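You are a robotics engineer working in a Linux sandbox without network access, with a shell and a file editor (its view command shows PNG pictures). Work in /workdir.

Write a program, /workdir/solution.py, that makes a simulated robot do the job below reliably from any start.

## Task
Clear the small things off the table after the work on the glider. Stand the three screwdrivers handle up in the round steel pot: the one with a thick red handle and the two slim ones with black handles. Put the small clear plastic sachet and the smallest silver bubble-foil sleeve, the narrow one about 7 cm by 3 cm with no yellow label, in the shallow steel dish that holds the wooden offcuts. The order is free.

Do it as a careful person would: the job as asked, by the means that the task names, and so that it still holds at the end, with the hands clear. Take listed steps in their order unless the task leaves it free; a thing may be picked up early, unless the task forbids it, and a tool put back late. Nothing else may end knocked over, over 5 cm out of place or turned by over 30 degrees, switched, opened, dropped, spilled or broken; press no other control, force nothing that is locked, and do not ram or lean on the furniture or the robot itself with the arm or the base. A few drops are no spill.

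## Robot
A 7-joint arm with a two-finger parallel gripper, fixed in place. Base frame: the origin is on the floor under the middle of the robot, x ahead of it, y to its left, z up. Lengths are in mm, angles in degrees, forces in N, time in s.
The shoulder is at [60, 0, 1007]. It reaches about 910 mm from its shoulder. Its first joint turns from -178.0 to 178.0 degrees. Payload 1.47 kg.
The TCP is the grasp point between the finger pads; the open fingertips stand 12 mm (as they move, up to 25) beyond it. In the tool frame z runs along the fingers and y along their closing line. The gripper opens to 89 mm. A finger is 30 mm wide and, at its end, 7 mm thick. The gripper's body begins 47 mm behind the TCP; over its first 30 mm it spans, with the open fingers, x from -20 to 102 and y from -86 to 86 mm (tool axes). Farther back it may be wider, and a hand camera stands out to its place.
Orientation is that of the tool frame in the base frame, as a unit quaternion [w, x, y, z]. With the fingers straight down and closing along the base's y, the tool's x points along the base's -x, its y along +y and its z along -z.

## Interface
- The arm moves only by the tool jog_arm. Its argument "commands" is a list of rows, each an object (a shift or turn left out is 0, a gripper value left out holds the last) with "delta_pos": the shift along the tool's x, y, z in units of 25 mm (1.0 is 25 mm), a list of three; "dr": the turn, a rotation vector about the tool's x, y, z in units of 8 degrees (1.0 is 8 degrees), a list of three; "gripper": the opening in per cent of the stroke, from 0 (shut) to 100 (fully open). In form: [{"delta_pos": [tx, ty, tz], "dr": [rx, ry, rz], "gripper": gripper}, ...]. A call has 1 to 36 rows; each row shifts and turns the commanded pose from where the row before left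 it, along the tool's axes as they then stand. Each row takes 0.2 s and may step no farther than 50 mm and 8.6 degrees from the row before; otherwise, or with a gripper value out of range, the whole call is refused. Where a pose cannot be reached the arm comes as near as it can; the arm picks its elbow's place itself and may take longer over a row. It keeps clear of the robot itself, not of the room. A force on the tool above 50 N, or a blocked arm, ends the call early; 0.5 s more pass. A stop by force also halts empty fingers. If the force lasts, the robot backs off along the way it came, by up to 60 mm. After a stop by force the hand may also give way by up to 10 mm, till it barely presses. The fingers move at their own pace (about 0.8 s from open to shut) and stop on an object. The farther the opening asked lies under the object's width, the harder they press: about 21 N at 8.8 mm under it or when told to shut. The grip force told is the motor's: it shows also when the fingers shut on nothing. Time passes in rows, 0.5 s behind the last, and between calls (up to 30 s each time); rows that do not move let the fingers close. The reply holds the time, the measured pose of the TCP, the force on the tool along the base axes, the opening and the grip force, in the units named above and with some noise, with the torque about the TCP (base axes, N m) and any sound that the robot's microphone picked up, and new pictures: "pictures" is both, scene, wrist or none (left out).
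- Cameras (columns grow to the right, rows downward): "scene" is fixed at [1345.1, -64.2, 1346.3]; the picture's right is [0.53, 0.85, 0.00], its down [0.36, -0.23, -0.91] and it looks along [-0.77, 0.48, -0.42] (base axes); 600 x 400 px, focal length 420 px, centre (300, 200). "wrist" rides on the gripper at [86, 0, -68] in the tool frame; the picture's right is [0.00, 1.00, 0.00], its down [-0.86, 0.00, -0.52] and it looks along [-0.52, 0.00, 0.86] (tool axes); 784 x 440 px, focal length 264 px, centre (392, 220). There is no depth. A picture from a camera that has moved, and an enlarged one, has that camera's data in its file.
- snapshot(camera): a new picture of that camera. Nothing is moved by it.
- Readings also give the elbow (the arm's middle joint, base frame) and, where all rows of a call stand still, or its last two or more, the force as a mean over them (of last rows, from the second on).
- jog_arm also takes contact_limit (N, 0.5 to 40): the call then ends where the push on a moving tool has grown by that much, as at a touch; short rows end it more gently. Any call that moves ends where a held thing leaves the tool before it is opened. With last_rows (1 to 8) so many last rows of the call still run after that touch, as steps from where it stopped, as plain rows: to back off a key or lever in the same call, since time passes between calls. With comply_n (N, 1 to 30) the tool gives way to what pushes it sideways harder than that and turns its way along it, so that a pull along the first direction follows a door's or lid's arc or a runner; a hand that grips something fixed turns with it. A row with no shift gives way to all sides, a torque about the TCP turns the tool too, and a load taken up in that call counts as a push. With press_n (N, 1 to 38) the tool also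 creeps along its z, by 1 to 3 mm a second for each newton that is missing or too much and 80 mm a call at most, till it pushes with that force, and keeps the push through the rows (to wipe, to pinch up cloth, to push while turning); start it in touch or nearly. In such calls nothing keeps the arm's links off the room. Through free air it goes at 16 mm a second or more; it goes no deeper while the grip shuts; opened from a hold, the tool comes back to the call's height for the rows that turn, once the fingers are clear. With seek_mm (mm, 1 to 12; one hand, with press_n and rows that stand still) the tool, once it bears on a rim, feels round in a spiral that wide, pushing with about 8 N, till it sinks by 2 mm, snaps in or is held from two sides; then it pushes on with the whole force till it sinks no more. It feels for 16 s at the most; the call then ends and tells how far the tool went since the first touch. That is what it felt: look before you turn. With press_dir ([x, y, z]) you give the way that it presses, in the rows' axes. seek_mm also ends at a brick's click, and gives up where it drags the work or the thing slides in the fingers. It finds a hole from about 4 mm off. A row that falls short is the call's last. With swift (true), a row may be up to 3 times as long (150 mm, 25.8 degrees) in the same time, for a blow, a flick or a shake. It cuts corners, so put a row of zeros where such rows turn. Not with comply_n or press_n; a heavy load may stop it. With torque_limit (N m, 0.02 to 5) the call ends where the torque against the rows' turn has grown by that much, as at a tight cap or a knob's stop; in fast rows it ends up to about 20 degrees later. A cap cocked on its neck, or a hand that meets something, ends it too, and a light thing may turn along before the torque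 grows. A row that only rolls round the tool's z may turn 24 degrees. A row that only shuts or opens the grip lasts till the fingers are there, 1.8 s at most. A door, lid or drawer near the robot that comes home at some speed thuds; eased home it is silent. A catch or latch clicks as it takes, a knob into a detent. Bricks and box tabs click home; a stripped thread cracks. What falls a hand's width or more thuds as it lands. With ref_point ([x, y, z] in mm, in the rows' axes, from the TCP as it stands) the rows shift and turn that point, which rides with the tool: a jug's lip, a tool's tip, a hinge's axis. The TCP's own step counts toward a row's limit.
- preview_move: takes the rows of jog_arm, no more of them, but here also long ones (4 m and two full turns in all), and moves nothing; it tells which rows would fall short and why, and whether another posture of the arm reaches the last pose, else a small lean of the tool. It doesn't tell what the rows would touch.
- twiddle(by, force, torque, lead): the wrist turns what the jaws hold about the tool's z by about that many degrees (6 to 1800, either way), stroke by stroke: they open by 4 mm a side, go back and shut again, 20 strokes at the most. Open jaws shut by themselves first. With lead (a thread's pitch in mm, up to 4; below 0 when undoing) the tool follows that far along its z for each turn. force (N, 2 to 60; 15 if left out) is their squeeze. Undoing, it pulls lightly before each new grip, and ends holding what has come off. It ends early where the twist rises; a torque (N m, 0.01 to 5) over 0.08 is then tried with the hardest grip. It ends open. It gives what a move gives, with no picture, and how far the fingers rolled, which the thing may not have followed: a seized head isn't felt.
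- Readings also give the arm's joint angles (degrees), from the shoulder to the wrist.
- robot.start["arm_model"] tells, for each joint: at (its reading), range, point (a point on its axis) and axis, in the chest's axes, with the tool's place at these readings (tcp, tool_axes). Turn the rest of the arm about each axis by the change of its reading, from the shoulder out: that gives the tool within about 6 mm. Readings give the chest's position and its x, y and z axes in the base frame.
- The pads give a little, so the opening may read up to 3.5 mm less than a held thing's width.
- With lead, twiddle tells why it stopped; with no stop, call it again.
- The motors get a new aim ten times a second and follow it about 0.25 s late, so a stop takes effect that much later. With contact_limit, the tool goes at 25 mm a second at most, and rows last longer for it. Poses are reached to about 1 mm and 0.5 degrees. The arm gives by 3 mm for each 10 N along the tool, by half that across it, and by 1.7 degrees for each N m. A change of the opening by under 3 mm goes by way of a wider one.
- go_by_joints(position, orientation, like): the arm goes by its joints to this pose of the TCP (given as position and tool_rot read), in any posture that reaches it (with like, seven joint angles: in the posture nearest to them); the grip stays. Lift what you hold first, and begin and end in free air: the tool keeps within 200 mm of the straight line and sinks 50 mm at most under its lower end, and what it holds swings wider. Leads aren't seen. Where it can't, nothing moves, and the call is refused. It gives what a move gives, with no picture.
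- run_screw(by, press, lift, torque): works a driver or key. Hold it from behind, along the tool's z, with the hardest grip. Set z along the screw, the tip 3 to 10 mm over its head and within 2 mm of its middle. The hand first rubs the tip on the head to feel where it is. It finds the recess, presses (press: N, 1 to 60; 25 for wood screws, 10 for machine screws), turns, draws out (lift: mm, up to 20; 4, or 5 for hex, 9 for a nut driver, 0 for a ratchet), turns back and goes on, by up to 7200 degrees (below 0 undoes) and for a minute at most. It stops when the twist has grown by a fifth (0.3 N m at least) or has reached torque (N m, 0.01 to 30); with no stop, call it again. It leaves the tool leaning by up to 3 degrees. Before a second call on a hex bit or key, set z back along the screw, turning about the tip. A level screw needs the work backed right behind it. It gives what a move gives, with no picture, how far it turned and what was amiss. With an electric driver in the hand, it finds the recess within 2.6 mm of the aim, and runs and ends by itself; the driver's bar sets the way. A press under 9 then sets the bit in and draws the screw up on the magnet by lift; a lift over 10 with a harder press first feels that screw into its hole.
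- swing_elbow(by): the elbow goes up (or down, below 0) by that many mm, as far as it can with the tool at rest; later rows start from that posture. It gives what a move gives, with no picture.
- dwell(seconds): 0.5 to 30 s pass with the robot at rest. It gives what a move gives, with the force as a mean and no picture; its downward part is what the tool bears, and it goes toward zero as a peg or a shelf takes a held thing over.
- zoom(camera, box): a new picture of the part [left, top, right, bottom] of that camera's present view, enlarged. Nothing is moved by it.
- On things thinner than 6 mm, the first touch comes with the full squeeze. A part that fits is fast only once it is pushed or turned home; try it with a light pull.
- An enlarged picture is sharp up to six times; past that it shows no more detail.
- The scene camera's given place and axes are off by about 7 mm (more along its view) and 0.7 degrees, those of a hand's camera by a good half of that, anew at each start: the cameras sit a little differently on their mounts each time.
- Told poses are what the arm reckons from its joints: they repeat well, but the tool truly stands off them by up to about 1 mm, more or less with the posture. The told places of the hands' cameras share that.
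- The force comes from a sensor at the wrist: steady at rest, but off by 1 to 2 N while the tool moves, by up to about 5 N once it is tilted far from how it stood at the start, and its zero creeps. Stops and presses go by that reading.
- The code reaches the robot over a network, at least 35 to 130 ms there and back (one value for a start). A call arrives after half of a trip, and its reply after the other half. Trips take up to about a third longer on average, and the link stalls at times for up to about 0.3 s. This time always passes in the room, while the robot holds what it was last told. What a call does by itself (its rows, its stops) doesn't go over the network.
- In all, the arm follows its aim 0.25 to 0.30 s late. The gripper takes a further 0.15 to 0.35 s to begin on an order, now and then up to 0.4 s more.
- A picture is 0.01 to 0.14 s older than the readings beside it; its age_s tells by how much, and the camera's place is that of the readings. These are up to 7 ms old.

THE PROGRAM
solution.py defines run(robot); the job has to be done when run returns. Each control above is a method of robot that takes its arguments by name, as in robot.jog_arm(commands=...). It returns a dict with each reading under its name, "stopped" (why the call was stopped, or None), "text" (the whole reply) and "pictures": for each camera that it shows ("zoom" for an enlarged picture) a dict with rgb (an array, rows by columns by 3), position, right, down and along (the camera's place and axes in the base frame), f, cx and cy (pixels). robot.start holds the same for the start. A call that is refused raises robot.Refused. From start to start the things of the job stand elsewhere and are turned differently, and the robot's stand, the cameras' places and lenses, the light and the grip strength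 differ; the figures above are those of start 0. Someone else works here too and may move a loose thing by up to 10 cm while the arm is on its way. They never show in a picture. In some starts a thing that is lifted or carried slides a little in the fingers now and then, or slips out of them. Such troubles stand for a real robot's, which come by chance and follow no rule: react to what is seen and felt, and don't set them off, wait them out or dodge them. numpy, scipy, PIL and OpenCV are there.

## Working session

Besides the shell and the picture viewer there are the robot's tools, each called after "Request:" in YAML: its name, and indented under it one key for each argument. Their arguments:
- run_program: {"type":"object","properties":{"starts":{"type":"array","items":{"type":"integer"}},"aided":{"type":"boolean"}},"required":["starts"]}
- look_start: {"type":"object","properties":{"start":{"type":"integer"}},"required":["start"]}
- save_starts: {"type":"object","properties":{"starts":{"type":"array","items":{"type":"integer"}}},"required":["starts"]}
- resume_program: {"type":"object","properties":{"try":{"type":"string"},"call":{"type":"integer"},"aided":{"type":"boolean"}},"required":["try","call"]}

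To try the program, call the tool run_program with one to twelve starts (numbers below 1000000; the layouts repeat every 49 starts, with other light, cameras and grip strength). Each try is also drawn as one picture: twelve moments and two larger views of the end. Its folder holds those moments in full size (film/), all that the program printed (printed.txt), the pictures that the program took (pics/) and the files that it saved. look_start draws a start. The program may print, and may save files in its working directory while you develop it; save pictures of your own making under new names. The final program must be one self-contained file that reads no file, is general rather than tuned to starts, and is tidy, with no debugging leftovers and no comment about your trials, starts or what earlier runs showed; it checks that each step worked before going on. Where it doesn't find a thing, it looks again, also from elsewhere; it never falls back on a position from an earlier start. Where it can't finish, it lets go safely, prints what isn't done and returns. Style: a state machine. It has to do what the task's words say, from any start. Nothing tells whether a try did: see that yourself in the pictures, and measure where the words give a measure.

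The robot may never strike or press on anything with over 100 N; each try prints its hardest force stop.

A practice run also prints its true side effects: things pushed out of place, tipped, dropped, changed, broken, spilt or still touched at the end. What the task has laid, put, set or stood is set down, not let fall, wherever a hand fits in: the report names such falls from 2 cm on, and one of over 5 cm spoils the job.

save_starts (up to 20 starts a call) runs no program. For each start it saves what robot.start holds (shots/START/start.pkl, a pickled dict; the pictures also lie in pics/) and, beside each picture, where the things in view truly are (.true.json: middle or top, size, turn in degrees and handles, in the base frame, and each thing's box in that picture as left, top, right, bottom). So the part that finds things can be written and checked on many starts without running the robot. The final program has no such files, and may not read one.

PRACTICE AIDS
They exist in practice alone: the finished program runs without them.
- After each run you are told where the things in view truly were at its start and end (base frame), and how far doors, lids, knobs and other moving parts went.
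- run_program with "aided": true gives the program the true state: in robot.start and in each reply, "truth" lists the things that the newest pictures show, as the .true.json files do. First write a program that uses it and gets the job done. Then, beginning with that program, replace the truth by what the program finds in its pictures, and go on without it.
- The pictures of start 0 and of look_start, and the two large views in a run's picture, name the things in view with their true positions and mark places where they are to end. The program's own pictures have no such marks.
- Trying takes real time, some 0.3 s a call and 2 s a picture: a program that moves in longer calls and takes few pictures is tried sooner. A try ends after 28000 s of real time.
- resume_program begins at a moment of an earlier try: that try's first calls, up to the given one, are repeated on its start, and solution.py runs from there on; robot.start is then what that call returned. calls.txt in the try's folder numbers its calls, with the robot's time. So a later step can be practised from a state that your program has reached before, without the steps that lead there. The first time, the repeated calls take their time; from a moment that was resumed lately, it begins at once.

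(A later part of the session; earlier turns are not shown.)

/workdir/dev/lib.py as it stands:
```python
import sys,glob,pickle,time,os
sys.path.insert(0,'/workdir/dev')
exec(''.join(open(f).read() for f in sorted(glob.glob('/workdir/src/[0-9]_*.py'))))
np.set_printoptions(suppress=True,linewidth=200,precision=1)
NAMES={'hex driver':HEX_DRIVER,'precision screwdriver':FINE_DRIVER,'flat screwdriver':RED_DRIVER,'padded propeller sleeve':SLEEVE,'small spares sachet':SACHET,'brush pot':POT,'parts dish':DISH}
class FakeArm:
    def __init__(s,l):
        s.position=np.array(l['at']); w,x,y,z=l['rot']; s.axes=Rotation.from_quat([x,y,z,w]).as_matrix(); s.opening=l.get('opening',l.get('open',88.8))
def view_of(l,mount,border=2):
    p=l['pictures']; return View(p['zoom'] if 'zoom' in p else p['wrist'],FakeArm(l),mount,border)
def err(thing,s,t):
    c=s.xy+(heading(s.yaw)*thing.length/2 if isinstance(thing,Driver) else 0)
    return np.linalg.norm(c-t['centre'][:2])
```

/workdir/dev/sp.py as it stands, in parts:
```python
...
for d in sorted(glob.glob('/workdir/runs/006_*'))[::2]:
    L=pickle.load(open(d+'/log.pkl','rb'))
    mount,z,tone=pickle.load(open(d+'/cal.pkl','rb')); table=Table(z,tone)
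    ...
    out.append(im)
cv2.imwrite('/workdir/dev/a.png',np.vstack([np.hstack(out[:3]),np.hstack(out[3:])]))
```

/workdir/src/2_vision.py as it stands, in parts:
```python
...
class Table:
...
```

View /workdir/runs/007_start0/film.png

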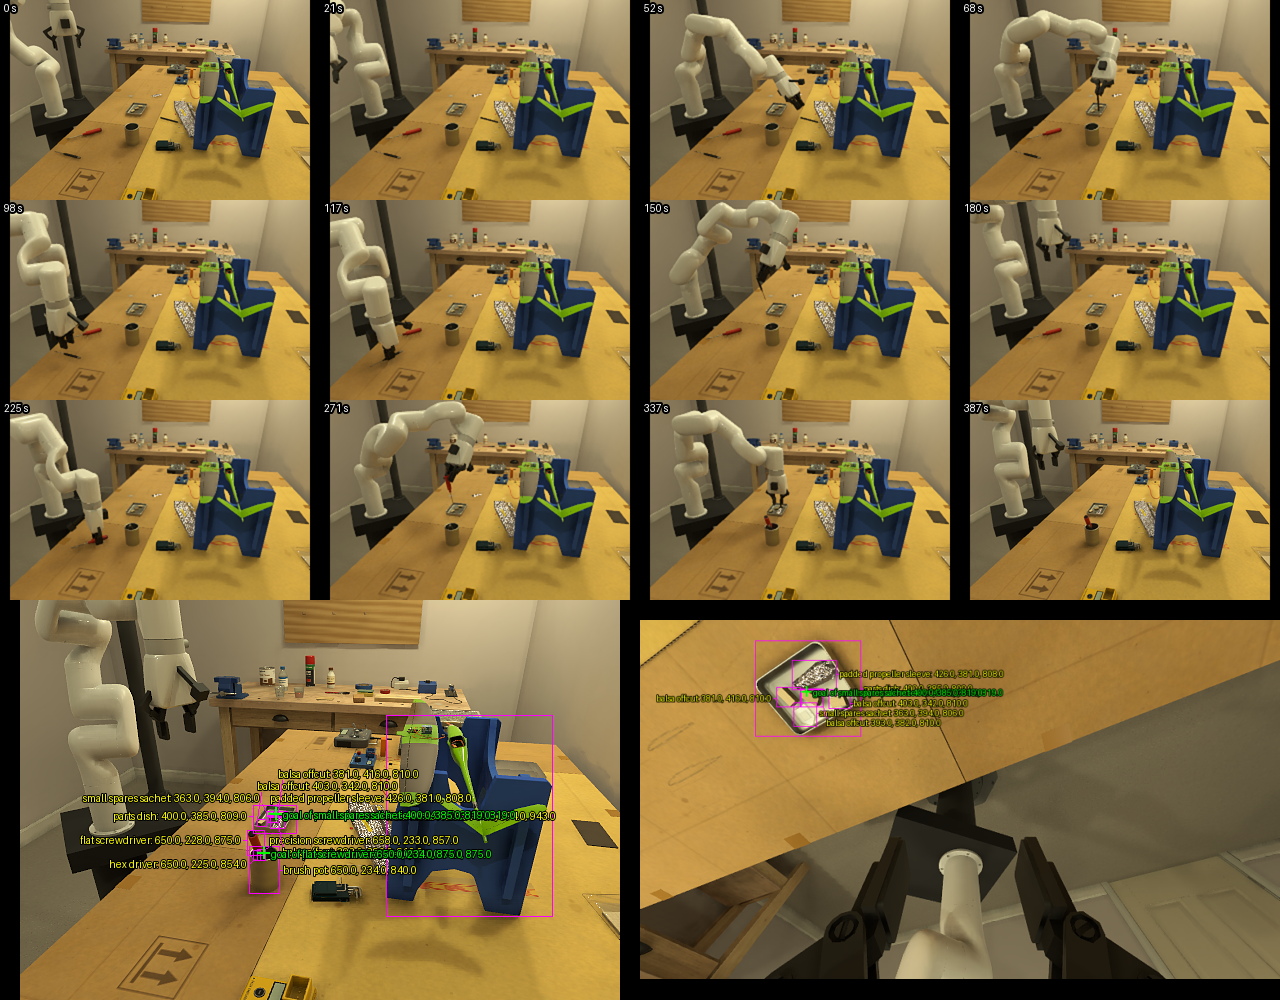

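```bash
cd /workdir/runs/007_start0 && ls . pics | head -150 | tr '\n' ' '; cut -c1-200 trace.txt | sed -e 's/  */ /g' | grep -v preview | cut -c1-190
```

```text
.: calls.txt film film.png log.pkl pics printed.txt solution.py trace.txt  pics: 000_scene.json 000_scene.png 000_wrist.json 000_wrist.png 005_wrist.json 005_wrist.png 008_wrist.json 008_wrist.png 012_wrist.json 012_wrist.png 015_wrist.json 015_wrist.png 018_wrist.json 018_wrist.png 023_wrist.json 023_wrist.png 026_wrist.json 026_wrist.png 031_wrist.json 031_wrist.png 032_zoom.json 032_zoom.png 035_wrist.json 035_wrist.png 044_zoom.json 044_zoom.png 047_zoom.json 047_zoom.png 051_wrist.json 051_wrist.png 052_zoom.json 052_zoom.png 055_wrist.json 055_wrist.png 060_wrist.json 060_wrist.png 064_wrist.json 064_wrist.png 068_wrist.json 068_wrist.png 069_zoom.json 069_zoom.png 072_wrist.json 072_wrist.png 081_zoom.json 081_zoom.png 083_zoom.json 083_zoom.png 095_wrist.json 095_wrist.png 096_zoom.json 096_zoom.png 099_wrist.json 099_wrist.png 107_zoom.json 107_zoom.png 110_zoom.json 110_zoom.png 115_wrist.json 115_wrist.png 116_zoom.json 116_zoom.png 120_wrist.json 120_wrist.png 125_wrist.json 125_wrist.png 128_wrist.json 128_wrist.png 135_wrist.json 135_wrist.png 136_zoom.json 136_zoom.png 139_wrist.json 139_wrist.png 154_wrist.json 154_wrist.png 158_wrist.json 158_wrist.png 159_zoom.json 159_zoom.png 162_wrist.json 162_wrist.png 170_zoom.json 170_zoom.png 172_zoom.json 172_zoom.png 182_wrist.json 182_wrist.png 183_zoom.json 183_zoom.png 187_wrist.json 187_wrist.png 194_zoom.json 194_zoom.png 196_zoom.json 196_zoom.png 201_wrist.json 201_wrist.png 202_zoom.json 202_zoom.png 205_wrist.json 205_wrist.png 210_wrist.json 210_wrist.png 213_wrist.json 213_wrist.png 220_wrist.json 220_wrist.png 221_zoom.json 221_zoom.png 224_wrist.json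 224_wrist.png 225_zoom.json 225_zoom.png 228_wrist.json 228_wrist.png 236_zoom.json 236_zoom.png 238_zoom.json 238_zoom.png 241_wrist.json 241_wrist.png 250_wrist.json 250_wrist.png 251_zoom.json 251_zoom.png 254_wrist.json 254_wrist.png 255_zoom.json 255_zoom.png 258_wrist.json 258_wrist.png 259_zoom.json 259_zoom.png 262_wrist.json 262_wrist.png 270_zoom.json 270_zoom.png 272_zoom.json 1 t3.5 survey>rest>untwist [ 305.4 96.4 1173.9 180.1 -0.1] o 88.9 g 0.1 F [0.1, 0.1, 0.0] q [ 20 -38 1 120 0 98 -1] 
3 t7.0 survey [ 305.2 96.2 1146.7 21.6 -0.1] o 60.1 g 0.0 F [-0.1, 0.0, 0.0] q [ 53 -34 2 132 23 60 -48] 
4 PIC survey>view 
6 t10.6 survey [ 229.6 362.9 1118. 94.8 30.1] o 60.1 g 0.0 F [0.2, 0.2, -0.1] q [ 62 -28 -9 118 -4 89 -106] 
7 PIC survey>view 
9 t15.9 survey [ 272. 253.3 1116.9 160. 0.1] o 60.1 g 0.0 F [-0.1, 0.1, 0.1] q [ 24 -31 11 135 0 41 10] 
10 PIC survey>view 
12 t18.4 survey [ 429. 257.6 1116.1 25.4 34.9] o 60.1 g 0.1 F [0.2, 0.0, 0.1] q [ 15 -50 -3 140 -4 64 3] 
13 PIC survey>view 
15 t20.9 survey [ 384.2 57.3 1117.5 9.9 25.2] o 60.1 g 0.0 F [0.1, 0.1, 0.1] q [ 4 -33 -22 134 -11 42 -2] 
16 PIC survey>view 
18 t26.4 survey [ 482.1 -154.1 1118. -10.1 34.9] o 60.1 g 0.1 F [0.2, 0.0, 0.0] q [-35 -28 -3 118 -2 89 112] 
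19 PIC survey>view 
21 t29.9 survey [ 312.9 -211.9 1116.7 209.9 -0.1] o 60.1 g 0.1 F [0.2, 0.2, 0.1] q [-27 -35 -13 132 -32 64 55] 
22 PIC survey>view 
24 t47.1 locate>seek>inspect>go_over>travel [ 289.5 -327.2 1117.2 -85.1 30.1] o 60.1 g 0.0 F [0.0, 0.1, 0.1] q [ 32 -1 10 119 0 37 0] 
25 PIC locate>seek>inspect>view 
26 PIC locate>seek>inspect>close_view 
28 t50.2 approach>travel [ 473.1 375.7 1013.7 42.2 24.8] o 60.1 g 0.1 F [0.1, 0.0, 0.1] q [ 58 24 -19 117 -42 2 56] 
29 PIC approach>view 
30 t52.2 grasp>grip [528.6 442.8 883.7 29.1 40. ] o 28.1 g 0.1 F [0.0, 0.1, 0.0] q [ 58 24 -19 117 -42 2 56] 
31 t53.7 grasp>move [528.6 442.8 883.8 29.1 40. ] o 28.1 g 0.1 F [0.0, 0.1, 0.0] q [ 59 32 -22 112 -42 -2 58] 
32 t55.4 grasp>feel [545. 452.1 850.6 29.2 40.2] o 28.1 g 0.1 F [-0.1, 0.1, 0.2] q [ 60 34 -23 111 -42 -3 59] 
33 t57.4 grasp>feel [546.1 452.4 832. 29.2 39.8] o 28.1 g 0.1 F [-0.1, -0.1, 0.6] q [ 60 35 -23 111 -42 -4 59] stopped in row 7: the force on the tool changed by as much as was asked; the co
34 t58.6 grasp>shift>move [545.5 452.5 830.1 29.2 39.8] o 28.1 g 0.0 F [-0.1, 0.2, 0.3] q [ 60 35 -23 112 -42 -4 60] 
35 t60.5 grasp>grip [545.5 452.3 830.1 29.1 40. ] o 8.8 g 20.8 F [0.0, 0.0, 0.0] q [ 60 35 -23 112 -42 -4 60] 
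36 PIC grasp true-mine [-0.4 0.9 -1.1] tilt 0
37 t62.5 grasp>shift>move [545.8 452.1 830.5 29.1 40. ] o 8.8 g 20.5 F [0.0, 0.1, -0.1] q [ 57 30 -18 112 -41 1 56] 
38 PIC grasp true-mine [-0.8 0.1 -1.6] tilt 1
40 t68.2 stand>travel [545.6 452. 860.5 29.2 39.8] o 8.8 g 21.0 F [0.1, 0.1, -0.1] q [ 32 30 24 84 -60 87 -64] 
41 PIC stand>view true-mine [ 0.7 -0.1 -1.9] tilt 90
42 PIC stand true-mine [ 1.5 -0.1 -1.3] tilt 90
43 t70.8 stand [ 574.3 317.6 1002.7 131.8 -49.9] o 8.8 g 20.8 F [0.2, 0.1, -0.1] q [ 24 27 21 87 -61 80 -70] 
44 t72.2 stand>feel [ 625.1 254.5 1012.7 131.8 -49.9] o 8.8 g 20.9 F [0.1, 0.2, -0.1] q [ 25 28 21 88 -61 79 -69] 
45 PIC stand>view true-mine [ 0.5 -0.2 -1.2] tilt 90
46 t76.9 stand>feel [626.3 253.7 996.9 131.7 -50. ] o 8.8 g 21.3 F [0.2, 0.2, 0.1] q [ 23 33 22 92 -66 75 -60] 
47 t79.0 stand>feel [626.1 254.3 922.8 131.7 -50.4] o 8.8 g 20.7 F [0.2, 0.2, -0.3] q [ 16 32 24 91 -57 69 -69] 
48 t81.5 stand>feel [638.8 239.3 921.9 131.6 -39.6] o 8.8 g 20.3 F [0.6, 0.0, 0.8] q [ 16 32 24 91 -58 69 -68] stopped in row 10: the force on the tool changed by as much as was asked; the c
49 PIC stand>view true-mine [ 0.7 -0.4 -1.3] tilt 79
50 t83.3 stand>grip [638.4 240.2 915.7 131.7 -39.8] o 22.4 g 0.1 F [0.1, 0.1, 0.1] q [ 16 32 24 91 -58 69 -68] 
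51 t86.0 stand>shift>move [638.4 240.2 915.7 131.7 -39.8] o 22.4 g 0.2 F [0.2, 0.2, 0.0] q [ 20 29 26 88 -54 76 -70] 
52 PIC stand>view 
54 t92.0 locate>seek>inspect>go_over>travel [612.9 268.9 961.8 131.7 -39.9] o 59.5 g 0.1 F [0.1, 0.2, 0.1] q [-16 -20 13 138 9 37 -6] 
55 PIC locate>seek>inspect>view 
56 PIC locate>seek>inspect>close_view 
58 t95.7 approach>travel [ 520.8 -11.2 1013.2 -1.5 25.1] o 59.5 g 0.1 F [0.1, 0.2, 0.1] q [-11 19 11 108 -5 54 -37] 
59 PIC approach>view 
60 t97.9 grasp>grip [602.1 -15.1 879.6 38.5 -0.1] o 27.6 g 0.0 F [0.1, 0.2, 0.0] q [-11 19 11 108 -5 54 -37] 
61 t99.3 grasp>move [602. -15. 879.7 38.5 -0.1] o 27.6 g 0.1 F [0.2, 0.2, 0.0] q [-11 22 10 110 -5 49 -37] 
62 t101.0 grasp>feel [598.6 -15.5 846.6 39. -0.2] o 27.6 g 0.0 F [0.5, 0.2, -0.2] q [-11 23 10 111 -5 46 -37] 
63 t103.1 grasp>feel [599.2 -16.2 828.3 38.6 0.3] o 27.6 g 0.3 F [0.1, 0.2, 0.4] q [-11 23 10 111 -5 46 -37] stopped in row 7: the force on the tool changed by as much as was asked; the comm
64 t104.3 grasp>shift>move [599.9 -16.1 825.7 38.6 0.3] o 27.6 g 0.3 F [0.1, 0.2, 0.1] q [-11 23 10 111 -5 46 -37] 
65 t106.2 grasp>grip [599.9 -16.1 825.8 38.6 0.3] o 8.3 g 21.2 F [0.2, 0.2, 0.1] q [-11 24 10 111 -5 46 -37] 
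66 PIC grasp true-mine [ 0.7 0.6 -0.8] tilt 2
67 t108.2 grasp>shift>move [599.6 -16. 826. 38.5 0.2] o 8.3 g 21.5 F [0.1, 0.2, -0.3] q [-11 20 10 110 -5 50 -37] 
68 PIC grasp true-mine [ 1.3 -0. -1. ] tilt 1
70 t112.3 turn>set_down>travel [599.3 -15.7 856.8 38.6 0.4] o 8.3 g 21.4 F [0.2, 0.1, -0.3] q [-20 24 20 107 -10 51 -98] 
71 t114.2 turn>set_down>feel [609.4 -15.8 850.6 103.6 -0.2] o 8.3 g 20.6 F [0.0, 0.2, -0.2] q [-19 26 20 108 -11 48 -97] 
72 t116.7 turn>set_down>feel [609.6 -16. 829.8 103. 0.2] o 8.3 g 20.7 F [0.2, 0.2, 0.4] q [-19 27 19 107 -11 48 -98] stopped in row 10: the force on the tool changed by as much as was asked;
73 t118.3 turn>set_down>grip [610.3 -16. 826.3 103.5 0.2] o 27.6 g 0.1 F [0.1, 0.3, -0.2] q [-19 27 19 107 -11 48 -98] 
74 t120.2 turn>set_down>shift>move [610.2 -15.9 826.2 103.5 0.2] o 27.6 g 0.0 F [0.1, 0.4, 0.0] q [-20 22 20 106 -9 53 -99] 
76 t124.9 locate>seek>inspect>go_over>travel [609.5 -16.2 870.8 103.5 0.2] o 59.5 g 0.1 F [0.2, 0.2, 0.1] q [-26 -19 23 136 13 37 -10] 
77 PIC locate>seek>inspect>view 
78 PIC locate>seek>inspect>close_view 
80 t129.3 approach>travel [ 530.6 -11.4 1014.5 -1.5 25. ] o 59.5 g 0.0 F [0.2, 0.2, 0.0] q [-109 -38 118 112 -10 50 98] 
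81 PIC approach>view 
82 t131.1 grasp>grip [596.5 37.5 883.2 -76.4 40. ] o 27.6 g 0.1 F [0.2, 0.1, -0.1] q [-109 -38 118 112 -10 50 98] 
83 t132.6 grasp>move [596.5 37.5 883.2 -76.4 40. ] o 27.6 g 0.1 F [0.2, 0.3, 0.1] q [-113 -41 120 113 -8 44 97] 
84 t134.3 grasp>feel [601.6 17.1 850.6 -76.4 40. ] o 27.6 g 0.0 F [0.2, 0.3, 0.0] q [-114 -43 123 114 -8 42 99] 
85 t136.7 grasp>feel [601.6 17.7 833.2 -76.6 40.1] o 27.6 g 0.4 F [0.2, 0.3, 0.6] q [-114 -43 123 114 -7 42 99] stopped in row 9: the force on the tool changed by as much as was asked; the 
86 t137.9 grasp>shift>move [601.6 17.9 828.5 -76.6 40.1] o 27.6 g 0.2 F [0.2, 0.2, 0.2] q [-114 -43 123 114 -7 42 99] 
87 t139.6 grasp>grip [601.7 17.9 828.5 -76.6 40.1] o 8.3 g 21.4 F [0.4, 0.3, 0.1] q [-114 -43 123 114 -8 42 99] 
88 PIC grasp true-mine [-0. 1. -1.] tilt 0
89 t141.6 grasp>shift>move [601.8 18. 829.6 -76.6 40.1] o 8.3 g 20.5 F [0.2, 0.4, -0.2] q [-112 -40 120 113 -8 45 97] 
90 PIC grasp true-mine [-0.3 0.1 -0.9] tilt 0
92 t149.8 stand>travel [602. 17.7 858.9 -76.6 40.1] o 8.3 g 21.6 F [0.6, -0.1, 0.2] q [-116 -41 133 56 -4 105 -74] 
93 t152.6 stand>travel [ 558.2 249.1 1076. 94.7 -34.1] o 8.3 g 20.5 F [0.1, 0.4, -0.1] q [-100 -34 136 85 -28 71 -80] 
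94 PIC stand>view true-mine [-1.4 -0.6 -1. ] tilt 89
95 PIC stand true-mine [-1.4 -0.6 -1. ] tilt 89
96 t155.6 stand [ 578.3 317. 1006.3 131.3 -49.4] o 8.3 g 20.7 F [0.0, 0.4, -0.1] q [-106 -33 134 82 -29 68 -88] 
97 t158.5 stand>feel [ 631.4 262.2 1050.5 131.5 -50.3] o 8.3 g 20.6 F [0.3, 0.3, 0.0] q [-106 -35 134 88 -28 62 -84] 
98 PIC stand>view true-mine [-1.2 -0.2 -1. ] tilt 90
99 t163.0 stand>feel [631.6 262.5 999.3 132.1 -49.7] o 8.3 g 21.2 F [0.3, 0.4, 0.0] q [-107 -40 135 92 -28 55 -79] 
100 t165.1 stand>feel [632. 262.3 925.1 131.5 -49.7] o 8.3 g 20.9 F [0.3, 0.3, 0.0] q [-114 -37 139 91 -20 54 -87] 
101 t167.9 stand>feel [644. 247.5 923.4 131.5 -40.3] o 8.3 g 21.4 F [0.5, 0.3, 0.5] q [-114 -38 139 92 -20 53 -87] stopped in row 11: the force on the tool changed by as much as was asked; t
102 PIC stand>view true-mine [-1.1 -0.2 -1.8] tilt 80
103 t169.7 stand>grip [644.5 247.2 916.4 131.5 -40.3] o 22.4 g 0.0 F [0.1, 0.3, 0.0] q [-114 -38 139 91 -20 53 -87] 
104 t172.3 stand>shift>move [643.8 247.5 916.6 131.4 -39.6] o 22.4 g 0.0 F [0.3, 0.2, 0.0] q [-109 -35 138 89 -20 61 -88] 
105 PIC stand>view 
107 t176.0 locate>rest>travel [618.5 276. 962.5 131.4 -39.6] o 59.5 g 0.1 F [0.1, 0.3, -0.1] q [-104 20 140 107 -13 89 -93] 
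108 t179.6 locate>rest>untwist [ 418.2 177.7 1116.2 131.5 -0.3] o 59.5 g 0.0 F [0.2, 0.4, 0.0] q [ 27 -13 0 101 0 92 0] 
110 t182.4 locate>seek>inspect>go_over>travel [ 418.8 176.4 1146.7 26.2 -0.1] o 59.5 g 0.1 F [0.2, 0.2, 0.1] q [ 19 -43 -4 154 -5 44 4] 
111 PIC locate>seek>inspect>view 
112 PIC locate>seek>inspect>close_view 
114 t187.6 approach>travel [ 410.9 87.4 1014.5 13.8 25.2] o 59.5 g 0.1 F [0.2, 0.4, 0.0] q [ -8 32 52 104 -50 94 153] 
115 PIC approach>view 
116 t189.6 grasp>grip [491.1 155.3 882.9 267.7 40.1] o 37.7 g 0.1 F [0.2, 0.2, 0.0] q [ -8 32 52 104 -50 94 153] 
117 t191.0 grasp>move [491. 155.3 882.8 267.7 40.1] o 37.7 g 0.0 F [0.1, 0.3, -0.2] q [-10 33 51 109 -52 89 155] 
118 t192.7 grasp>feel [490.9 134.6 850.7 267.6 40. ] o 37.7 g 0.0 F [0.2, 0.2, 0.1] q [ -9 35 49 109 -53 87 156] 
119 t194.7 grasp>feel [490.4 135. 832.2 267.7 39.8] o 37.7 g 0.0 F [0.2, 0.2, 0.3] q [ -9 35 49 109 -53 87 156] stopped in row 7: the force on the tool changed by as much as was asked; the c
120 t196.0 grasp>shift>move [490.5 135.2 829.3 267.6 39.8] o 37.7 g 0.1 F [0.2, 0.4, 0.1] q [ -9 35 49 109 -53 87 156] 
121 t197.8 grasp>grip [490.5 135.2 830.2 267.6 39.8] o 0.0 g 17.2 F [0.2, 0.4, 0.0] q [ -9 35 49 110 -53 87 157] 
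122 t199.7 recover>grip [490.4 135.2 830.2 267.6 39.9] o 38.0 g 0.0 F [0.4, 0.4, 0.0] q [ -9 35 49 110 -53 87 157] 
123 t201.6 recover>shift>move [490.4 135.2 830.2 267.6 39.9] o 38.0 g 0.0 F [0.2, 0.4, 0.0] q [-10 30 50 108 -49 90 152] 
125 t205.2 locate>rest>travel [490.6 135.2 870.3 267.7 40.2] o 60.1 g 0.0 F [0.1, 0.3, -0.2] q [-31 -20 39 107 13 88 98] 
127 t209.9 locate>seek>inspect>go_over>travel [ 441.1 119.2 1116.8 267.7 -0.2] o 60.1 g 0.1 F [0.1, 0.3, -0.1] q [ 3 -43 9 154 10 44 -8] 
128 PIC locate>seek>inspect>view 
130 t212.4 locate>seek>inspect>go_over>travel [ 411.5 83.6 1014.6 13.5 24.9] o 60.1 g 0.1 F [0.0, 0.4, -0.1] q [ 0 -26 11 142 8 38 -6] 
131 PIC locate>seek>inspect>view 
132 PIC locate>seek>inspect>close_view 
134 t217.7 approach>travel [ 485. 90.8 1014.9 12. 24.9] o 60.1 g 0.1 F [0.2, 0.2, 0.0] q [-13 15 26 114 -9 52 108] 
135 PIC approach>view 
136 t219.7 grasp>grip [564.1 103.7 879.4 270. 0. ] o 38.0 g 0.2 F [0.1, 0.2, 0.0] q [-13 15 26 115 -9 52 108] 
137 t221.1 grasp>move [564.1 103.7 879.4 270. 0. ] o 38.0 g 0.1 F [0.2, 0.3, -0.2] q [-14 19 28 116 -12 47 111] 
138 t222.9 grasp>feel [562.8 107.1 846.8 269.5 0.1] o 38.0 g 0.1 F [0.3, 0.4, 0.1] q [-14 21 27 117 -13 45 112] 
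139 t225.3 grasp>feel [562.6 108.8 829.1 270. -0.1] o 38.0 g 0.0 F [0.3, 0.4, 0.3] q [-14 21 27 117 -14 44 112] stopped in row 9: the force on the tool changed by as much as was asked; the c
140 t226.5 grasp>shift>move [562.5 108.1 825.2 270. -0.1] o 38.0 g 0.1 F [0.1, 0.1, -0.1] q [-14 21 27 117 -14 45 112] 
141 t228.4 grasp>grip [562.4 108. 826.3 270. -0.1] o 17.9 g 20.5 F [0.2, 0.3, 0.0] q [-14 21 27 117 -14 45 112] 
142 PIC grasp true-mine [ 6.4 0.4 -0.8] tilt 0
143 t230.3 grasp>shift>move [562.4 108. 826.2 270. -0.1] o 17.9 g 21.0 F [0.0, 0.3, -0.5] q [-14 18 28 115 -11 50 110] 
144 PIC grasp true-mine [ 6.8 -0. -0.7] tilt 1
146 t233.4 turn>set_down>travel [563.1 108.5 856.1 270. 0.2] o 17.9 g 20.9 F [0.2, 0.4, -0.3] q [-18 16 31 120 -12 47 83] 
147 t235.2 turn>set_down>feel [548.2 105.2 851.7 -62.8 0.1] o 17.9 g 20.8 F [0.0, 0.4, -0.4] q [-17 19 30 120 -13 44 84] 
148 t237.7 turn>set_down>feel [548.8 105. 830.3 -62.7 -0.3] o 17.9 g 21.1 F [-0.1, 0.2, 0.5] q [-17 19 30 120 -13 44 84] stopped in row 8: the force on the tool changed by as much as was ask
149 t239.3 turn>set_down>grip [548.9 105. 826.1 -62.7 -0.3] o 37.7 g 0.1 F [0.1, 0.3, 0.0] q [-17 19 30 120 -13 44 84] 
150 t241.2 turn>set_down>shift>move [548.9 105. 826.1 -62.7 -0.3] o 37.7 g 0.0 F [0.1, 0.4, -0.3] q [-18 14 31 118 -9 50 82] 
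152 t246.0 locate>seek>inspect>go_over>travel [548.8 106.1 871.2 -62.7 -0.3] o 59.5 g 0.0 F [0.1, 0.3, -0.2] q [ -2 -30 14 145 11 39 -8] 
153 PIC locate>seek>inspect>view 
154 PIC locate>seek>inspect>close_view 
156 t250.3 approach>travel [ 468.9 91.9 1013.7 12.1 25.1] o 59.5 g 0.0 F [0.2, 0.2, -0.1] q [-79 -40 105 123 -2 47 93] 
157 PIC approach>view 
158 t252.0 grasp>grip [524.6 151.5 883.7 -62.7 39.9] o 37.7 g 0.1 F [0.3, 0.3, -0.1] q [-79 -40 105 123 -2 47 93] 
159 t253.5 grasp>move [524.5 151.5 883.8 -62.7 39.9] o 37.7 g 0.1 F [0.2, 0.4, -0.1] q [-84 -43 109 125 0 41 93] 
160 t255.1 grasp>feel [534.8 132.5 850.2 -62.9 40. ] o 37.7 g 0.0 F [0.1, 0.3, 0.1] q [-86 -45 111 125 2 39 94] 
161 t257.4 grasp>feel [534.1 132.6 832.4 -62.8 40.2] o 37.7 g 0.0 F [0.0, 0.4, 0.4] q [-87 -45 112 125 2 39 93] stopped in row 9: the force on the tool changed by as much as was asked; the c
162 t258.7 grasp>shift>move [534.3 132.4 828.1 -62.8 39.7] o 37.7 g 0.2 F [0.2, 0.3, 0.0] q [-86 -45 112 125 2 39 93] 
163 t260.5 grasp>grip [534.3 132.5 829.2 -62.8 39.7] o 17.9 g 21.2 F [0.1, 0.3, 0.0] q [-86 -45 112 125 2 39 93] 
164 PIC grasp true-mine [ 0.6 -0.2 -0.5] tilt 0
165 t262.6 grasp>shift>move [534.3 132.5 829.2 -62.8 39.7] o 17.9 g 20.9 F [0.1, 0.3, -0.5] q [-83 -42 108 124 1 42 92] 
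166 PIC grasp true-mine [ 0.7 -0.3 -0.6] tilt 0
168 t270.7 stand>travel [534.2 132.4 859. -62.8 39.7] o 17.9 g 20.5 F [0.1, 0.3, -0.6] q [ 19 42 50 56 -63 118 -57] 
169 t272.9 stand>travel [ 559.6 283.3 1071.6 107.3 -39.2] o 17.9 g 20.3 F [0.2, 0.3, -0.5] q [ 14 35 51 80 -73 100 -64] 
170 PIC stand>view true-mine [ 0.7 -0.8 -0.2] tilt 90
171 PIC stand true-mine [ 0.7 -0.8 -0.2] tilt 90
172 t276.1 stand [ 577.8 314.4 1037. 131.9 -50.3] o 17.9 g 21.2 F [0.1, 0.4, -0.5] q [ 7 33 52 75 -74 97 -75] 
173 t279.4 stand>feel [ 632.6 253.1 1091.5 131.9 -50.5] o 17.9 g 20.5 F [0.1, 0.4, -0.5] q [ 4 35 52 83 -76 93 -69] 
174 PIC stand>view true-mine [ 0.9 -0.8 -0.1] tilt 90
175 t284.0 stand>feel [ 633. 252.9 1031.1 131.9 -50.5] o 17.9 g 21.7 F [0.1, 0.3, -0.4] q [ 5 39 49 88 -78 89 -61] 
176 t285.4 stand>feel [632.3 254.5 954.7 131.8 -50.4] o 17.9 g 20.7 F [0.0, 0.4, -0.3] q [ 2 39 50 88 -75 86 -64] 
177 t287.8 stand>feel [639.4 244.6 952.6 131.7 -45.9] o 17.9 g 21.1 F [0.1, 0.3, 0.2] q [ 2 39 50 89 -76 85 -63] stopped in row 9: the force on the tool changed by as much as was asked; the 
178 PIC stand>view true-mine [ 1. -0.4 0.3] tilt 86
179 t289.8 stand>grip [639.4 244.8 947.8 131.8 -46.3] o 32.0 g 0.0 F [0.0, 0.3, -0.1] q [ 2 39 50 88 -76 85 -63] 
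180 t292.4 stand>shift>move [639.9 244.7 947.9 131.8 -46.3] o 32.0 g 0.0 F [0.1, 0.4, -0.2] q [ 6 37 51 85 -72 91 -64] 
181 PIC stand>view 
183 t296.2 locate>rest>travel [611.6 277.2 989. 131.7 -46. ] o 60.1 g 0.0 F [0.0, 0.2, -0.3] q [ -30 -23 44 107 16 89 -120] 
184 t299.5 locate>rest>untwist [ 416.7 180.3 1117. 131.7 -0.2] o 60.1 g 0.0 F [0.1, 0.3, -0.2] q [ 26 -13 0 101 0 92 0] 
186 t302.7 locate>seek>inspect>go_over>travel [ 417. 179.5 1147. 26.8 0.2] o 60.1 g 0.0 F [-0.1, 0.4, -0.3] q [ 38 -27 10 143 8 39 -5] 
187 PIC locate>seek>inspect>view 
188 PIC locate>seek>inspect>close_view 
190 t306.3 locate>seek>inspect>go_over>travel [ 343.2 321.1 1013.9 48.4 24.7] o 60.1 g 0.0 F [-0.2, 0.3, -0.3] q [ 46 -5 24 123 3 36 -2] 
191 PIC locate>seek>inspect>view 
192 PIC locate>seek>inspect>close_view 
194 t309.4 approach>travel [ 250.5 506.8 1014.2 69.4 24.9] o 60.1 g 0.1 F [0.0, 0.2, -0.2] q [ 55 35 20 84 -12 62 -6] 
195 PIC approach>view 
196 t311.1 grasp>grip [276.8 582.6 879.9 82.7 0.3] o 41.1 g 0.1 F [0.0, 0.3, -0.2] q [ 55 35 19 84 -13 62 -6] 
197 t312.6 grasp>move [276.7 582.7 879.9 82.7 0.1] o 41.1 g 0.1 F [0.0, 0.2, -0.3] q [ 55 38 19 86 -14 58 -5] 
198 t314.3 grasp>feel [277.6 582.2 846.2 82.7 0. ] o 41.1 g 0.0 F [0.0, 0.5, -0.3] q [ 55 39 19 88 -14 56 -5] 
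199 t316.3 grasp>feel [277.5 581.5 828.8 82.7 0.2] o 41.1 g 0.0 F [-0.2, 0.3, 0.1] q [ 55 39 18 87 -14 56 -5] stopped in row 7: the force on the tool changed by as much as was asked; the com
200 t317.5 grasp>shift>move [277.8 581.5 825. 82.7 0. ] o 41.1 g 0.0 F [0.1, 0.3, -0.3] q [ 55 39 18 87 -14 56 -5] 
201 t319.4 grasp>grip [278. 581.4 826.8 82.7 0.1] o 24.4 g 8.3 F [0.1, 0.3, -0.3] q [ 55 39 18 87 -14 56 -4] 
202 PIC grasp true-mine [ 1.6 2.3 -1.2] tilt 1
203 t321.4 grasp>shift>move [278. 581.4 826.7 82.1 0.1] o 24.4 g 7.6 F [0.0, 0.2, -0.3] q [ 55 37 19 86 -13 60 -5] 
204 PIC grasp true-mine [ 1.5 2.6 -0.9] tilt 1
206 t326.1 lay>travel [277.7 581.6 857. 82.1 0. ] o 24.4 g 8.3 F [0.0, 0.4, -0.2] q [ 22 20 26 113 -11 50 -81] 
207 PIC lay>view true-mine [ 0.8 2.4 -1.2] tilt 1
208 t327.6 lay>feel [424.4 378.9 857.7 135.2 0.3] o 24.4 g 7.5 F [0.2, 0.4, -0.1] q [ 22 21 26 114 -12 48 -81] 
209 t331.1 lay>feel [423.1 377.5 845.4 135.1 0.3] o 24.4 g 7.5 F [0.0, 0.2, 0.3] q [ 22 22 26 114 -13 47 -80] stopped in row 14: the force on the tool changed by as much as was asked; the co
210 t332.4 lay>shift>move [423.8 377.6 834. 135.1 0.2] o 24.4 g 7.8 F [0.0, 0.3, 0.2] q [ 22 22 26 114 -13 47 -80] 
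211 t334.2 lay>grip [423.8 377.6 834. 135.1 0.3] o 28.9 g 0.1 F [0.1, 0.3, -0.3] q [ 22 22 26 114 -13 47 -80] 
212 t336.9 lay>shift>move [423.7 377.6 834. 135.1 -0.3] o 28.9 g 0.1 F [0.1, 0.4, -0.2] q [ 21 18 27 112 -10 52 -82] 
214 t341.2 lay>inspect>go_over>travel [424.1 378.3 874.8 135.1 -0.3] o 60.1 g 0.0 F [0.1, 0.4, -0.3] q [ 15 -31 30 142 25 42 -19] 
215 PIC lay>inspect>view 
216 PIC lay>inspect>close_view 
218 t343.6 locate>seek>inspect>go_over>travel [ 343.9 321.9 1014.3 48.7 24.5] o 60.1 g 0.1 F [0.0, 0.3, -0.3] q [ 15 -30 31 142 25 41 -19] 
219 PIC locate>seek>inspect>view 
220 PIC locate>seek>inspect>close_view 
222 t346.8 locate>seek>inspect>go_over>travel [ 346. 325. 1014.6 48.8 25. ] o 60.1 g 0.1 F [0.1, 0.4, -0.2] q [ 36 -45 32 150 35 49 -26] 
223 PIC locate>seek>inspect>view 
224 PIC locate>seek>inspect>close_view 
226 t349.9 approach>travel [ 170.2 363.3 1014.4 72.5 25.4] o 60.1 g 0.2 F [-0.2, 0.3, -0.2] q [ 8 12 67 126 -15 50 28] 
227 PIC approach>view 
228 t351.9 grasp>grip [194.5 439.6 879.3 55.5 -0.3] o 41.6 g 0.2 F [-0.1, 0.3, -0.3] q [ 8 12 67 126 -15 50 28] 
229 t353.3 grasp>move [194.4 439.5 879.3 55.5 -0.3] o 42.1 g 0.0 F [0.1, 0.5, -0.3] q [ 12 16 62 128 -20 46 33] 
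230 t355.0 grasp>feel [193.1 438.9 846.5 54.9 0. ] o 42.1 g 0.1 F [0.0, 0.5, -0.2] q [ 15 19 59 129 -24 44 35] 
231 t357.3 grasp>feel [194.9 438.9 829. 55. 0. ] o 41.6 g 0.0 F [0.2, -0.1, 0.5] q [ 16 20 58 129 -25 43 36] stopped in row 9: the force on the tool changed by as much as was asked; the comm
232 t358.6 grasp>shift>move [195. 439.2 824.6 54.9 0.1] o 42.1 g 0.1 F [0.0, 0.4, -0.3] q [ 15 20 58 129 -24 43 36] 
233 t360.8 grasp>grip [194.9 438.9 826.7 54.9 0. ] o 28.9 g 16.3 F [0.0, 0.3, -0.2] q [ 15 20 58 129 -24 43 36] 
234 PIC grasp true-mine [ 3.5 1.2 -0.8] tilt 0
235 t362.8 grasp>shift>move [194.8 438.9 826.7 54.9 0. ] o 28.9 g 16.7 F [0.0, 0.4, -0.4] q [ 12 15 63 128 -19 47 32] 
236 PIC grasp true-mine [ 3.5 1.3 -0.8] tilt 0
238 t366.6 lay>travel [194.5 439. 855.6 54.9 0.1] o 28.9 g 15.7 F [0.1, 0.5, -0.1] q [ 3 20 52 120 -20 50 21] 
239 PIC lay>view true-mine [ 2.6 1.9 -1. ] tilt 0
240 t368.1 lay>feel [360.6 392.4 859.5 46.7 0. ] o 28.9 g 16.3 F [0.1, 0.4, -0.1] q [ 3 22 52 120 -23 48 23] 
241 t370.3 lay>feel [359.4 393.8 845.3 46.2 0. ] o 28.9 g 16.9 F [0.0, 0.2, 0.9] q [ 4 23 52 120 -24 48 24] stopped in row 8: the force on the tool changed by as much as was asked; the comma
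242 t371.6 lay>shift>move [360.6 393.2 840. 46.2 0. ] o 28.9 g 16.5 F [-0.1, 0.3, -0.3] q [ 4 23 52 120 -24 48 23] 
243 t373.3 lay>grip [360.8 393.3 841.3 46.2 0. ] o 34.1 g 0.0 F [-0.1, 0.4, -0.3] q [ 4 23 52 120 -24 48 23] 
244 t375.9 lay>shift>move [360.7 393.3 841.3 46.2 0. ] o 34.1 g 0.1 F [0.0, 0.5, -0.2] q [ 1 18 55 118 -18 53 20] 
246 t379.3 lay>inspect>go_over>travel [360.2 393.3 880.2 46.2 0. ] o 60.1 g 0.1 F [0.1, 0.4, -0.2] q [ 6 -33 39 141 32 44 -24] 
247 PIC lay>inspect>view 
248 PIC lay>inspect>close_view 
250 t383.3 finish>inspect>go_over>travel [ 346.8 325.8 1015.5 48.7 25. ] o 60.1 g 0.0 F [0.0, 0.3, 0.0] q [-19 -2 40 120 3 37 -2] 
251 PIC finish>inspect>view 
252 PIC finish>inspect>close_view 
254 t386.9 finish>rest>travel [ 575.7 203.9 1014.5 21.8 24.9] o 60.1 g 0.1 F [0.1, 0.4, -0.1] q [-21 -18 35 107 10 88 -9] 
```

```bash
cd /workdir && cat >> dev/lib.py <<'E'
import json
def load(d):
    """log entries with rgb attached"""
    D=pickle.load(open(d+'/log.pkl','rb')); files=sorted(f for f in glob.glob(d+'/pics/*.png') if not os.path.basename(f).startswith('000_'))
    assert len(files)>=len(D['log']) or True
    for l,f in zip(D['log'],files):
        l['file']=f
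    D['table']=Table(*D['table']) if D['table'] else None
    return D
def vw(D,l):
    for p in l['pictures'].values():
        if 'rgb' not in p: p['rgb']=cv2.imread(l['file'])[:,:,::-1].copy()
    return view_of(l,D['mount'])
def montage(ims,cols,path='/workdir/dev/a.png',w=None):
    if w: ims=[cv2.resize(i,(w,int(round(i.shape[0]*w/i.shape[1]))),interpolation=cv2.INTER_AREA) for i in ims]
    H=max(i.shape[0] for i in ims); W=max(i.shape[1] for i in ims)
    ims=[np.pad(i,((0,H-i.shape[0]),(0,W-i.shape[1]),(0,0))) for i in ims]
    while len(ims)%cols: ims.append(ims[0]*0)
    cv2.imwrite(path,np.vstack([np.hstack(ims[i:i+cols]) for i in range(0,len(ims),cols)]))
def lab(im,t,y=16,s=0.5):
    im=np.ascontiguousarray(im); cv2.putText(im,t,(4,y),0,s,(0,0,0),3); cv2.putText(im,t,(4,y),0,s,(255,255,255),1); return im
E
cat > dev/m.py <<'E'
from lib import *
# m.py run regex cols width
import re
ims=[]
for d in sorted(glob.glob('/workdir/runs/'+sys.argv[1])):
    D=load(d)
    for l in D['log']:
        if re.search(sys.argv[2],f"{l['n']} {l['where']} {l['thing']}"):
            ims.append(lab(cv2.imread(l['file']),f"{d.split('start')[-1]} #{l['n']} {l['where'][-25:]}",26,0.9))
print(len(ims)); montage(ims,int(sys.argv[3]),w=int(sys.argv[4]))
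E
cd dev; python3 m.py 007_start0 ' (grasp|stand).*screw' 4 480; grep -n "truth" -c ../runs/007_start0/calls.txt; sed -n 1,8p ../runs/007_start0/calls.txt | cut -c1-200; python3 -c "
from lib import *
D=load('../runs/007_start0')
for l in D['log']:
    if l['n'] in (105,115,128): print(l['n'],l['truth'])
"
```

```text
25
0
1 3.5 s go_by_joints
2 3.6 s preview_move
3 7.0 s jog_arm
4 7.2 s snapshot
5 7.3 s preview_move
6 10.6 s jog_arm
7 10.7 s snapshot
8 10.9 s preview_move
105 [{'name': 'hex driver', 'centre': [651.0, 227.0, 854.0], 'size': [115.0, 9.0, 8.0], 'yaw': -36.0, 'tilt': 60, 'foot_top_z': [802.0, 906.0]}, {'name': 'brush pot', 'centre': [650.0, 234.0, 840.0], 'size': [60.0, 60.0, 80.0], 'yaw': 22.0, 'tilt': 0, 'foot_top_z': [800.0, 880.0]}, {'name': 'foam model stand', 'centre': [761.0, 674.0, 943.0], 'size': [489.0, 260.0, 286.0], 'yaw': -45.0, 'tilt': 0, 'foot_top_z': [800.0, 1086.0]}, {'name': 'precision screwdriver', 'centre': [659.0, 234.0, 858.0], 'size': [125.0, 8.0, 8.0], 'yaw': -40.0, 'tilt': 59, 'foot_top_z': [802.0, 914.0]}, {'name': 'flat screwdriver', 'centre': [487.0, 70.0, 809.0], 'size': [155.0, 18.0, 18.0], 'yaw': 88.0, 'tilt': 0, 'foot_top_z': [800.0, 818.0]}, {'name': 'padded propeller sleeve', 'centre': [280.0, 583.0, 804.0], 'size': [73.0, 32.0, 9.0], 'yaw': 69.0, 'tilt': 0, 'foot_top_z': [800.0, 809.0]}, {'name': 'parts dish', 'centre': [396.0, 382.0, 809.0], 'size': [130.0, 90.0, 18.0], 'yaw': -45.0, 'tilt': 0, 'foot_top_z': [800.0, 818.0]}, {'name': 'finest hex key', 'centre': [732.0, 343.0, 818.0], 'size': [19.0, 7.0, 51.0], 'yaw': 147.0, 'tilt': 90, 'foot_top_z': [814.0, 821.0]}, {'name': 'fine hex key', 'centre': [740.0, 340.0, 820.0], 'size': [20.0, 13.0, 55.0], 'yaw': 147.0, 'tilt': 90, 'foot_top_z': [813.0, 826.0]}, {'name': 'hex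 key holder', 'centre': [760.0, 331.0, 810.0], 'size': [55.0, 20.0, 78.0], 'yaw': 147.0, 'tilt': 90, 'foot_top_z': [800.0, 820.0]}, {'name': 'slim hex key', 'centre': [753.0, 336.0, 816.0], 'size': [24.0, 5.0, 63.0], 'yaw': 147.0, 'tilt': 90, 'foot_top_z': [814.0, 819.0]}, {'name': 'medium hex key', 'centre': [768.0, 335.0, 817.0], 'size': [22.0, 28.0, 87.0], 'yaw': 147.0, 'tilt': 90, 'foot_top_z': [803.0, 831.0]}, {'name': 'small hex key', 'centre': [772.0, 329.0, 816.0], 'size': [18.0, 24.0, 81.0], 'yaw': 147.0, 'tilt': 90, 'foot_top_z': [804.0, 828.0]}, {'name': 'large hex key', 'centre': [769.0, 338.0, 808.0], 'size': [36.0, 10.0, 93.0], 'yaw': 147.0, 'tilt': 90, 'foot_top_z': [803.0, 813.0]}, {'name': 'largest hex key', 'centre': [764.0, 346.0, 808.0], 'size': [40.0, 11.0, 101.0], 'yaw': 147.0, 'tilt': 90, 'foot_top_z': [802.0, 814.0]}, {'name': 'balsa offcut', 'centre': [408.0, 350.0, 810.0], 'size': [24.0, 14.0, 12.0], 'yaw': -65.0, 'tilt': 0, 'foot_top_z': [804.0, 816.0]}]
115 [{'name': 'hex driver', 'centre': [651.0, 227.0, 854.0], 'size': [115.0, 9.0, 8.0], 'yaw': -36.0, 'tilt': 60, 'foot_top_z': [802.0, 906.0]}, {'name': 'brush pot', 'centre': [650.0, 234.0, 840.0], 'size': [60.0, 60.0, 80.0], 'yaw': 22.0, 'tilt': 0, 'foot_top_z': [800.0, 880.0]}, {'name': 'foam model stand', 'centre': [761.0, 674.0, 943.0], 'size': [489.0, 260.0, 286.0], 'yaw': -45.0, 'tilt': 0, 'foot_top_z': [800.0, 1086.0]}, {'name': 'precision screwdriver', 'centre': [659.0, 234.0, 858.0], 'size': [125.0, 8.0, 8.0], 'yaw': -40.0, 'tilt': 59, 'foot_top_z': [802.0, 914.0]}, {'name': 'flat screwdriver', 'centre': [487.0, 70.0, 809.0], 'size': [155.0, 18.0, 18.0], 'yaw': 88.0, 'tilt': 0, 'foot_top_z': [800.0, 818.0]}, {'name': 'padded propeller sleeve', 'centre': [280.0, 583.0, 804.0], 'size':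 [73.0, 32.0, 9.0], 'yaw': 69.0, 'tilt': 0, 'foot_top_z': [800.0, 809.0]}, {'name': 'parts dish', 'centre': [396.0, 382.0, 809.0], 'size': [130.0, 90.0, 18.0], 'yaw': -45.0, 'tilt': 0, 'foot_top_z': [800.0, 818.0]}, {'name': 'balsa offcut', 'centre': [408.0, 350.0, 810.0], 'size': [24.0, 14.0, 12.0], 'yaw': -65.0, 'tilt': 0, 'foot_top_z': [804.0, 816.0]}, {'name': 'balsa offcut', 'centre': [393.0, 382.0, 810.0], 'size': [24.0, 14.0, 12.0], 'yaw': -95.0, 'tilt': 0, 'foot_top_z': [804.0, 816.0]}, {'name': 'balsa offcut', 'centre': [378.0, 414.0, 810.0], 'size': [24.0, 14.0, 12.0], 'yaw': -125.0, 'tilt': 0, 'foot_top_z': [804.0, 816.0]}, {'name': 'hex key holder', 'centre': [760.0, 331.0, 810.0], 'size': [55.0, 20.0, 78.0], 'yaw': 147.0, 'tilt': 90, 'foot_top_z': [800.0, 820.0]}, {'name': 'large hex key', 'centre': [769.0, 338.0, 808.0], 'size': [36.0, 10.0, 93.0], 'yaw': 147.0, 'tilt': 90, 'foot_top_z': [803.0, 813.0]}, {'name': 'largest hex key', 'centre': [764.0, 346.0, 808.0], 'size': [40.0, 11.0, 101.0], 'yaw': 147.0, 'tilt': 90, 'foot_top_z': [802.0, 814.0]}, {'name': 'checker test button', 'centre': [917.0, 97.0, 820.0], 'handles': [[917.0, 97.0, 821.0]], 'moves': 'slides', 'axis': [0.0, 0.0, -1.0], 'now': -0.0, 'shut_open': [0.0, 2.0]}, {'name': 'padded wing sleeve', 'centre': [594.0, 560.0, 806.0], 'size': [379.0, 163.0, 13.0], 'yaw': -45.0, 'tilt': 0, 'foot_top_z': [800.0, 813.0]}]
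128 [{'name': 'hex driver', 'centre': [651.0, 227.0, 854.0], 'size': [115.0, 9.0, 8.0], 'yaw': -36.0, 'tilt': 60, 'foot_top_z': [802.0, 906.0]}, {'name': 'brush pot', 'centre': [650.0, 234.0, 840.0], 'size': [60.0, 60.0, 80.0], 'yaw': 22.0, 'tilt': 0, 'foot_top_z': [800.0, 880.0]}, {'name': 'foam model stand', 'centre': [761.0, 674.0, 943.0], 'size': [489.0, 260.0, 286.0], 'yaw': -45.0, 'tilt': 0, 'foot_top_z': [800.0, 1086.0]}, {'name': 'precision screwdriver', 'centre': [659.0, 234.0, 858.0], 'size': [125.0, 8.0, 8.0], 'yaw': -40.0, 'tilt': 59, 'foot_top_z': [802.0, 914.0]}, {'name': 'flat screwdriver', 'centre': [562.0, 74.0, 809.0], 'size': [155.0, 18.0, 18.0], 'yaw': 90.0, 'tilt': 0, 'foot_top_z': [800.0, 818.0]}, {'name': 'padded propeller sleeve', 'centre': [280.0, 583.0, 804.0], 'size': [73.0, 32.0, 9.0], 'yaw': 69.0, 'tilt': 0, 'foot_top_z': [800.0, 809.0]}, {'name': 'parts dish', 'centre': [396.0, 382.0, 809.0], 'size': [130.0, 90.0, 18.0], 'yaw': -45.0, 'tilt': 0, 'foot_top_z': [800.0, 818.0]}, {'name': 'small spares sachet', 'centre': [196.0, 441.0, 802.0], 'size': [35.0, 36.0, 4.0], 'yaw': -86.0, 'tilt': 0, 'foot_top_z': [800.0, 804.0]}, {'name': 'balsa offcut', 'centre': [408.0, 350.0, 810.0], 'size': [24.0, 14.0, 12.0], 'yaw': -65.0, 'tilt': 0, 'foot_top_z': [804.0, 816.0]}, {'name': 'balsa offcut', 'centre': [393.0, 382.0, 810.0], 'size': [24.0, 14.0, 12.0], 'yaw': -95.0, 'tilt': 0, 'foot_top_z': [804.0, 816.0]}, {'name': 'balsa offcut', 'centre': [378.0, 414.0, 810.0], 'size': [24.0, 14.0, 12.0], 'yaw': -125.0, 'tilt': 0, 'foot_top_z': [804.0, 816.0]}]
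```

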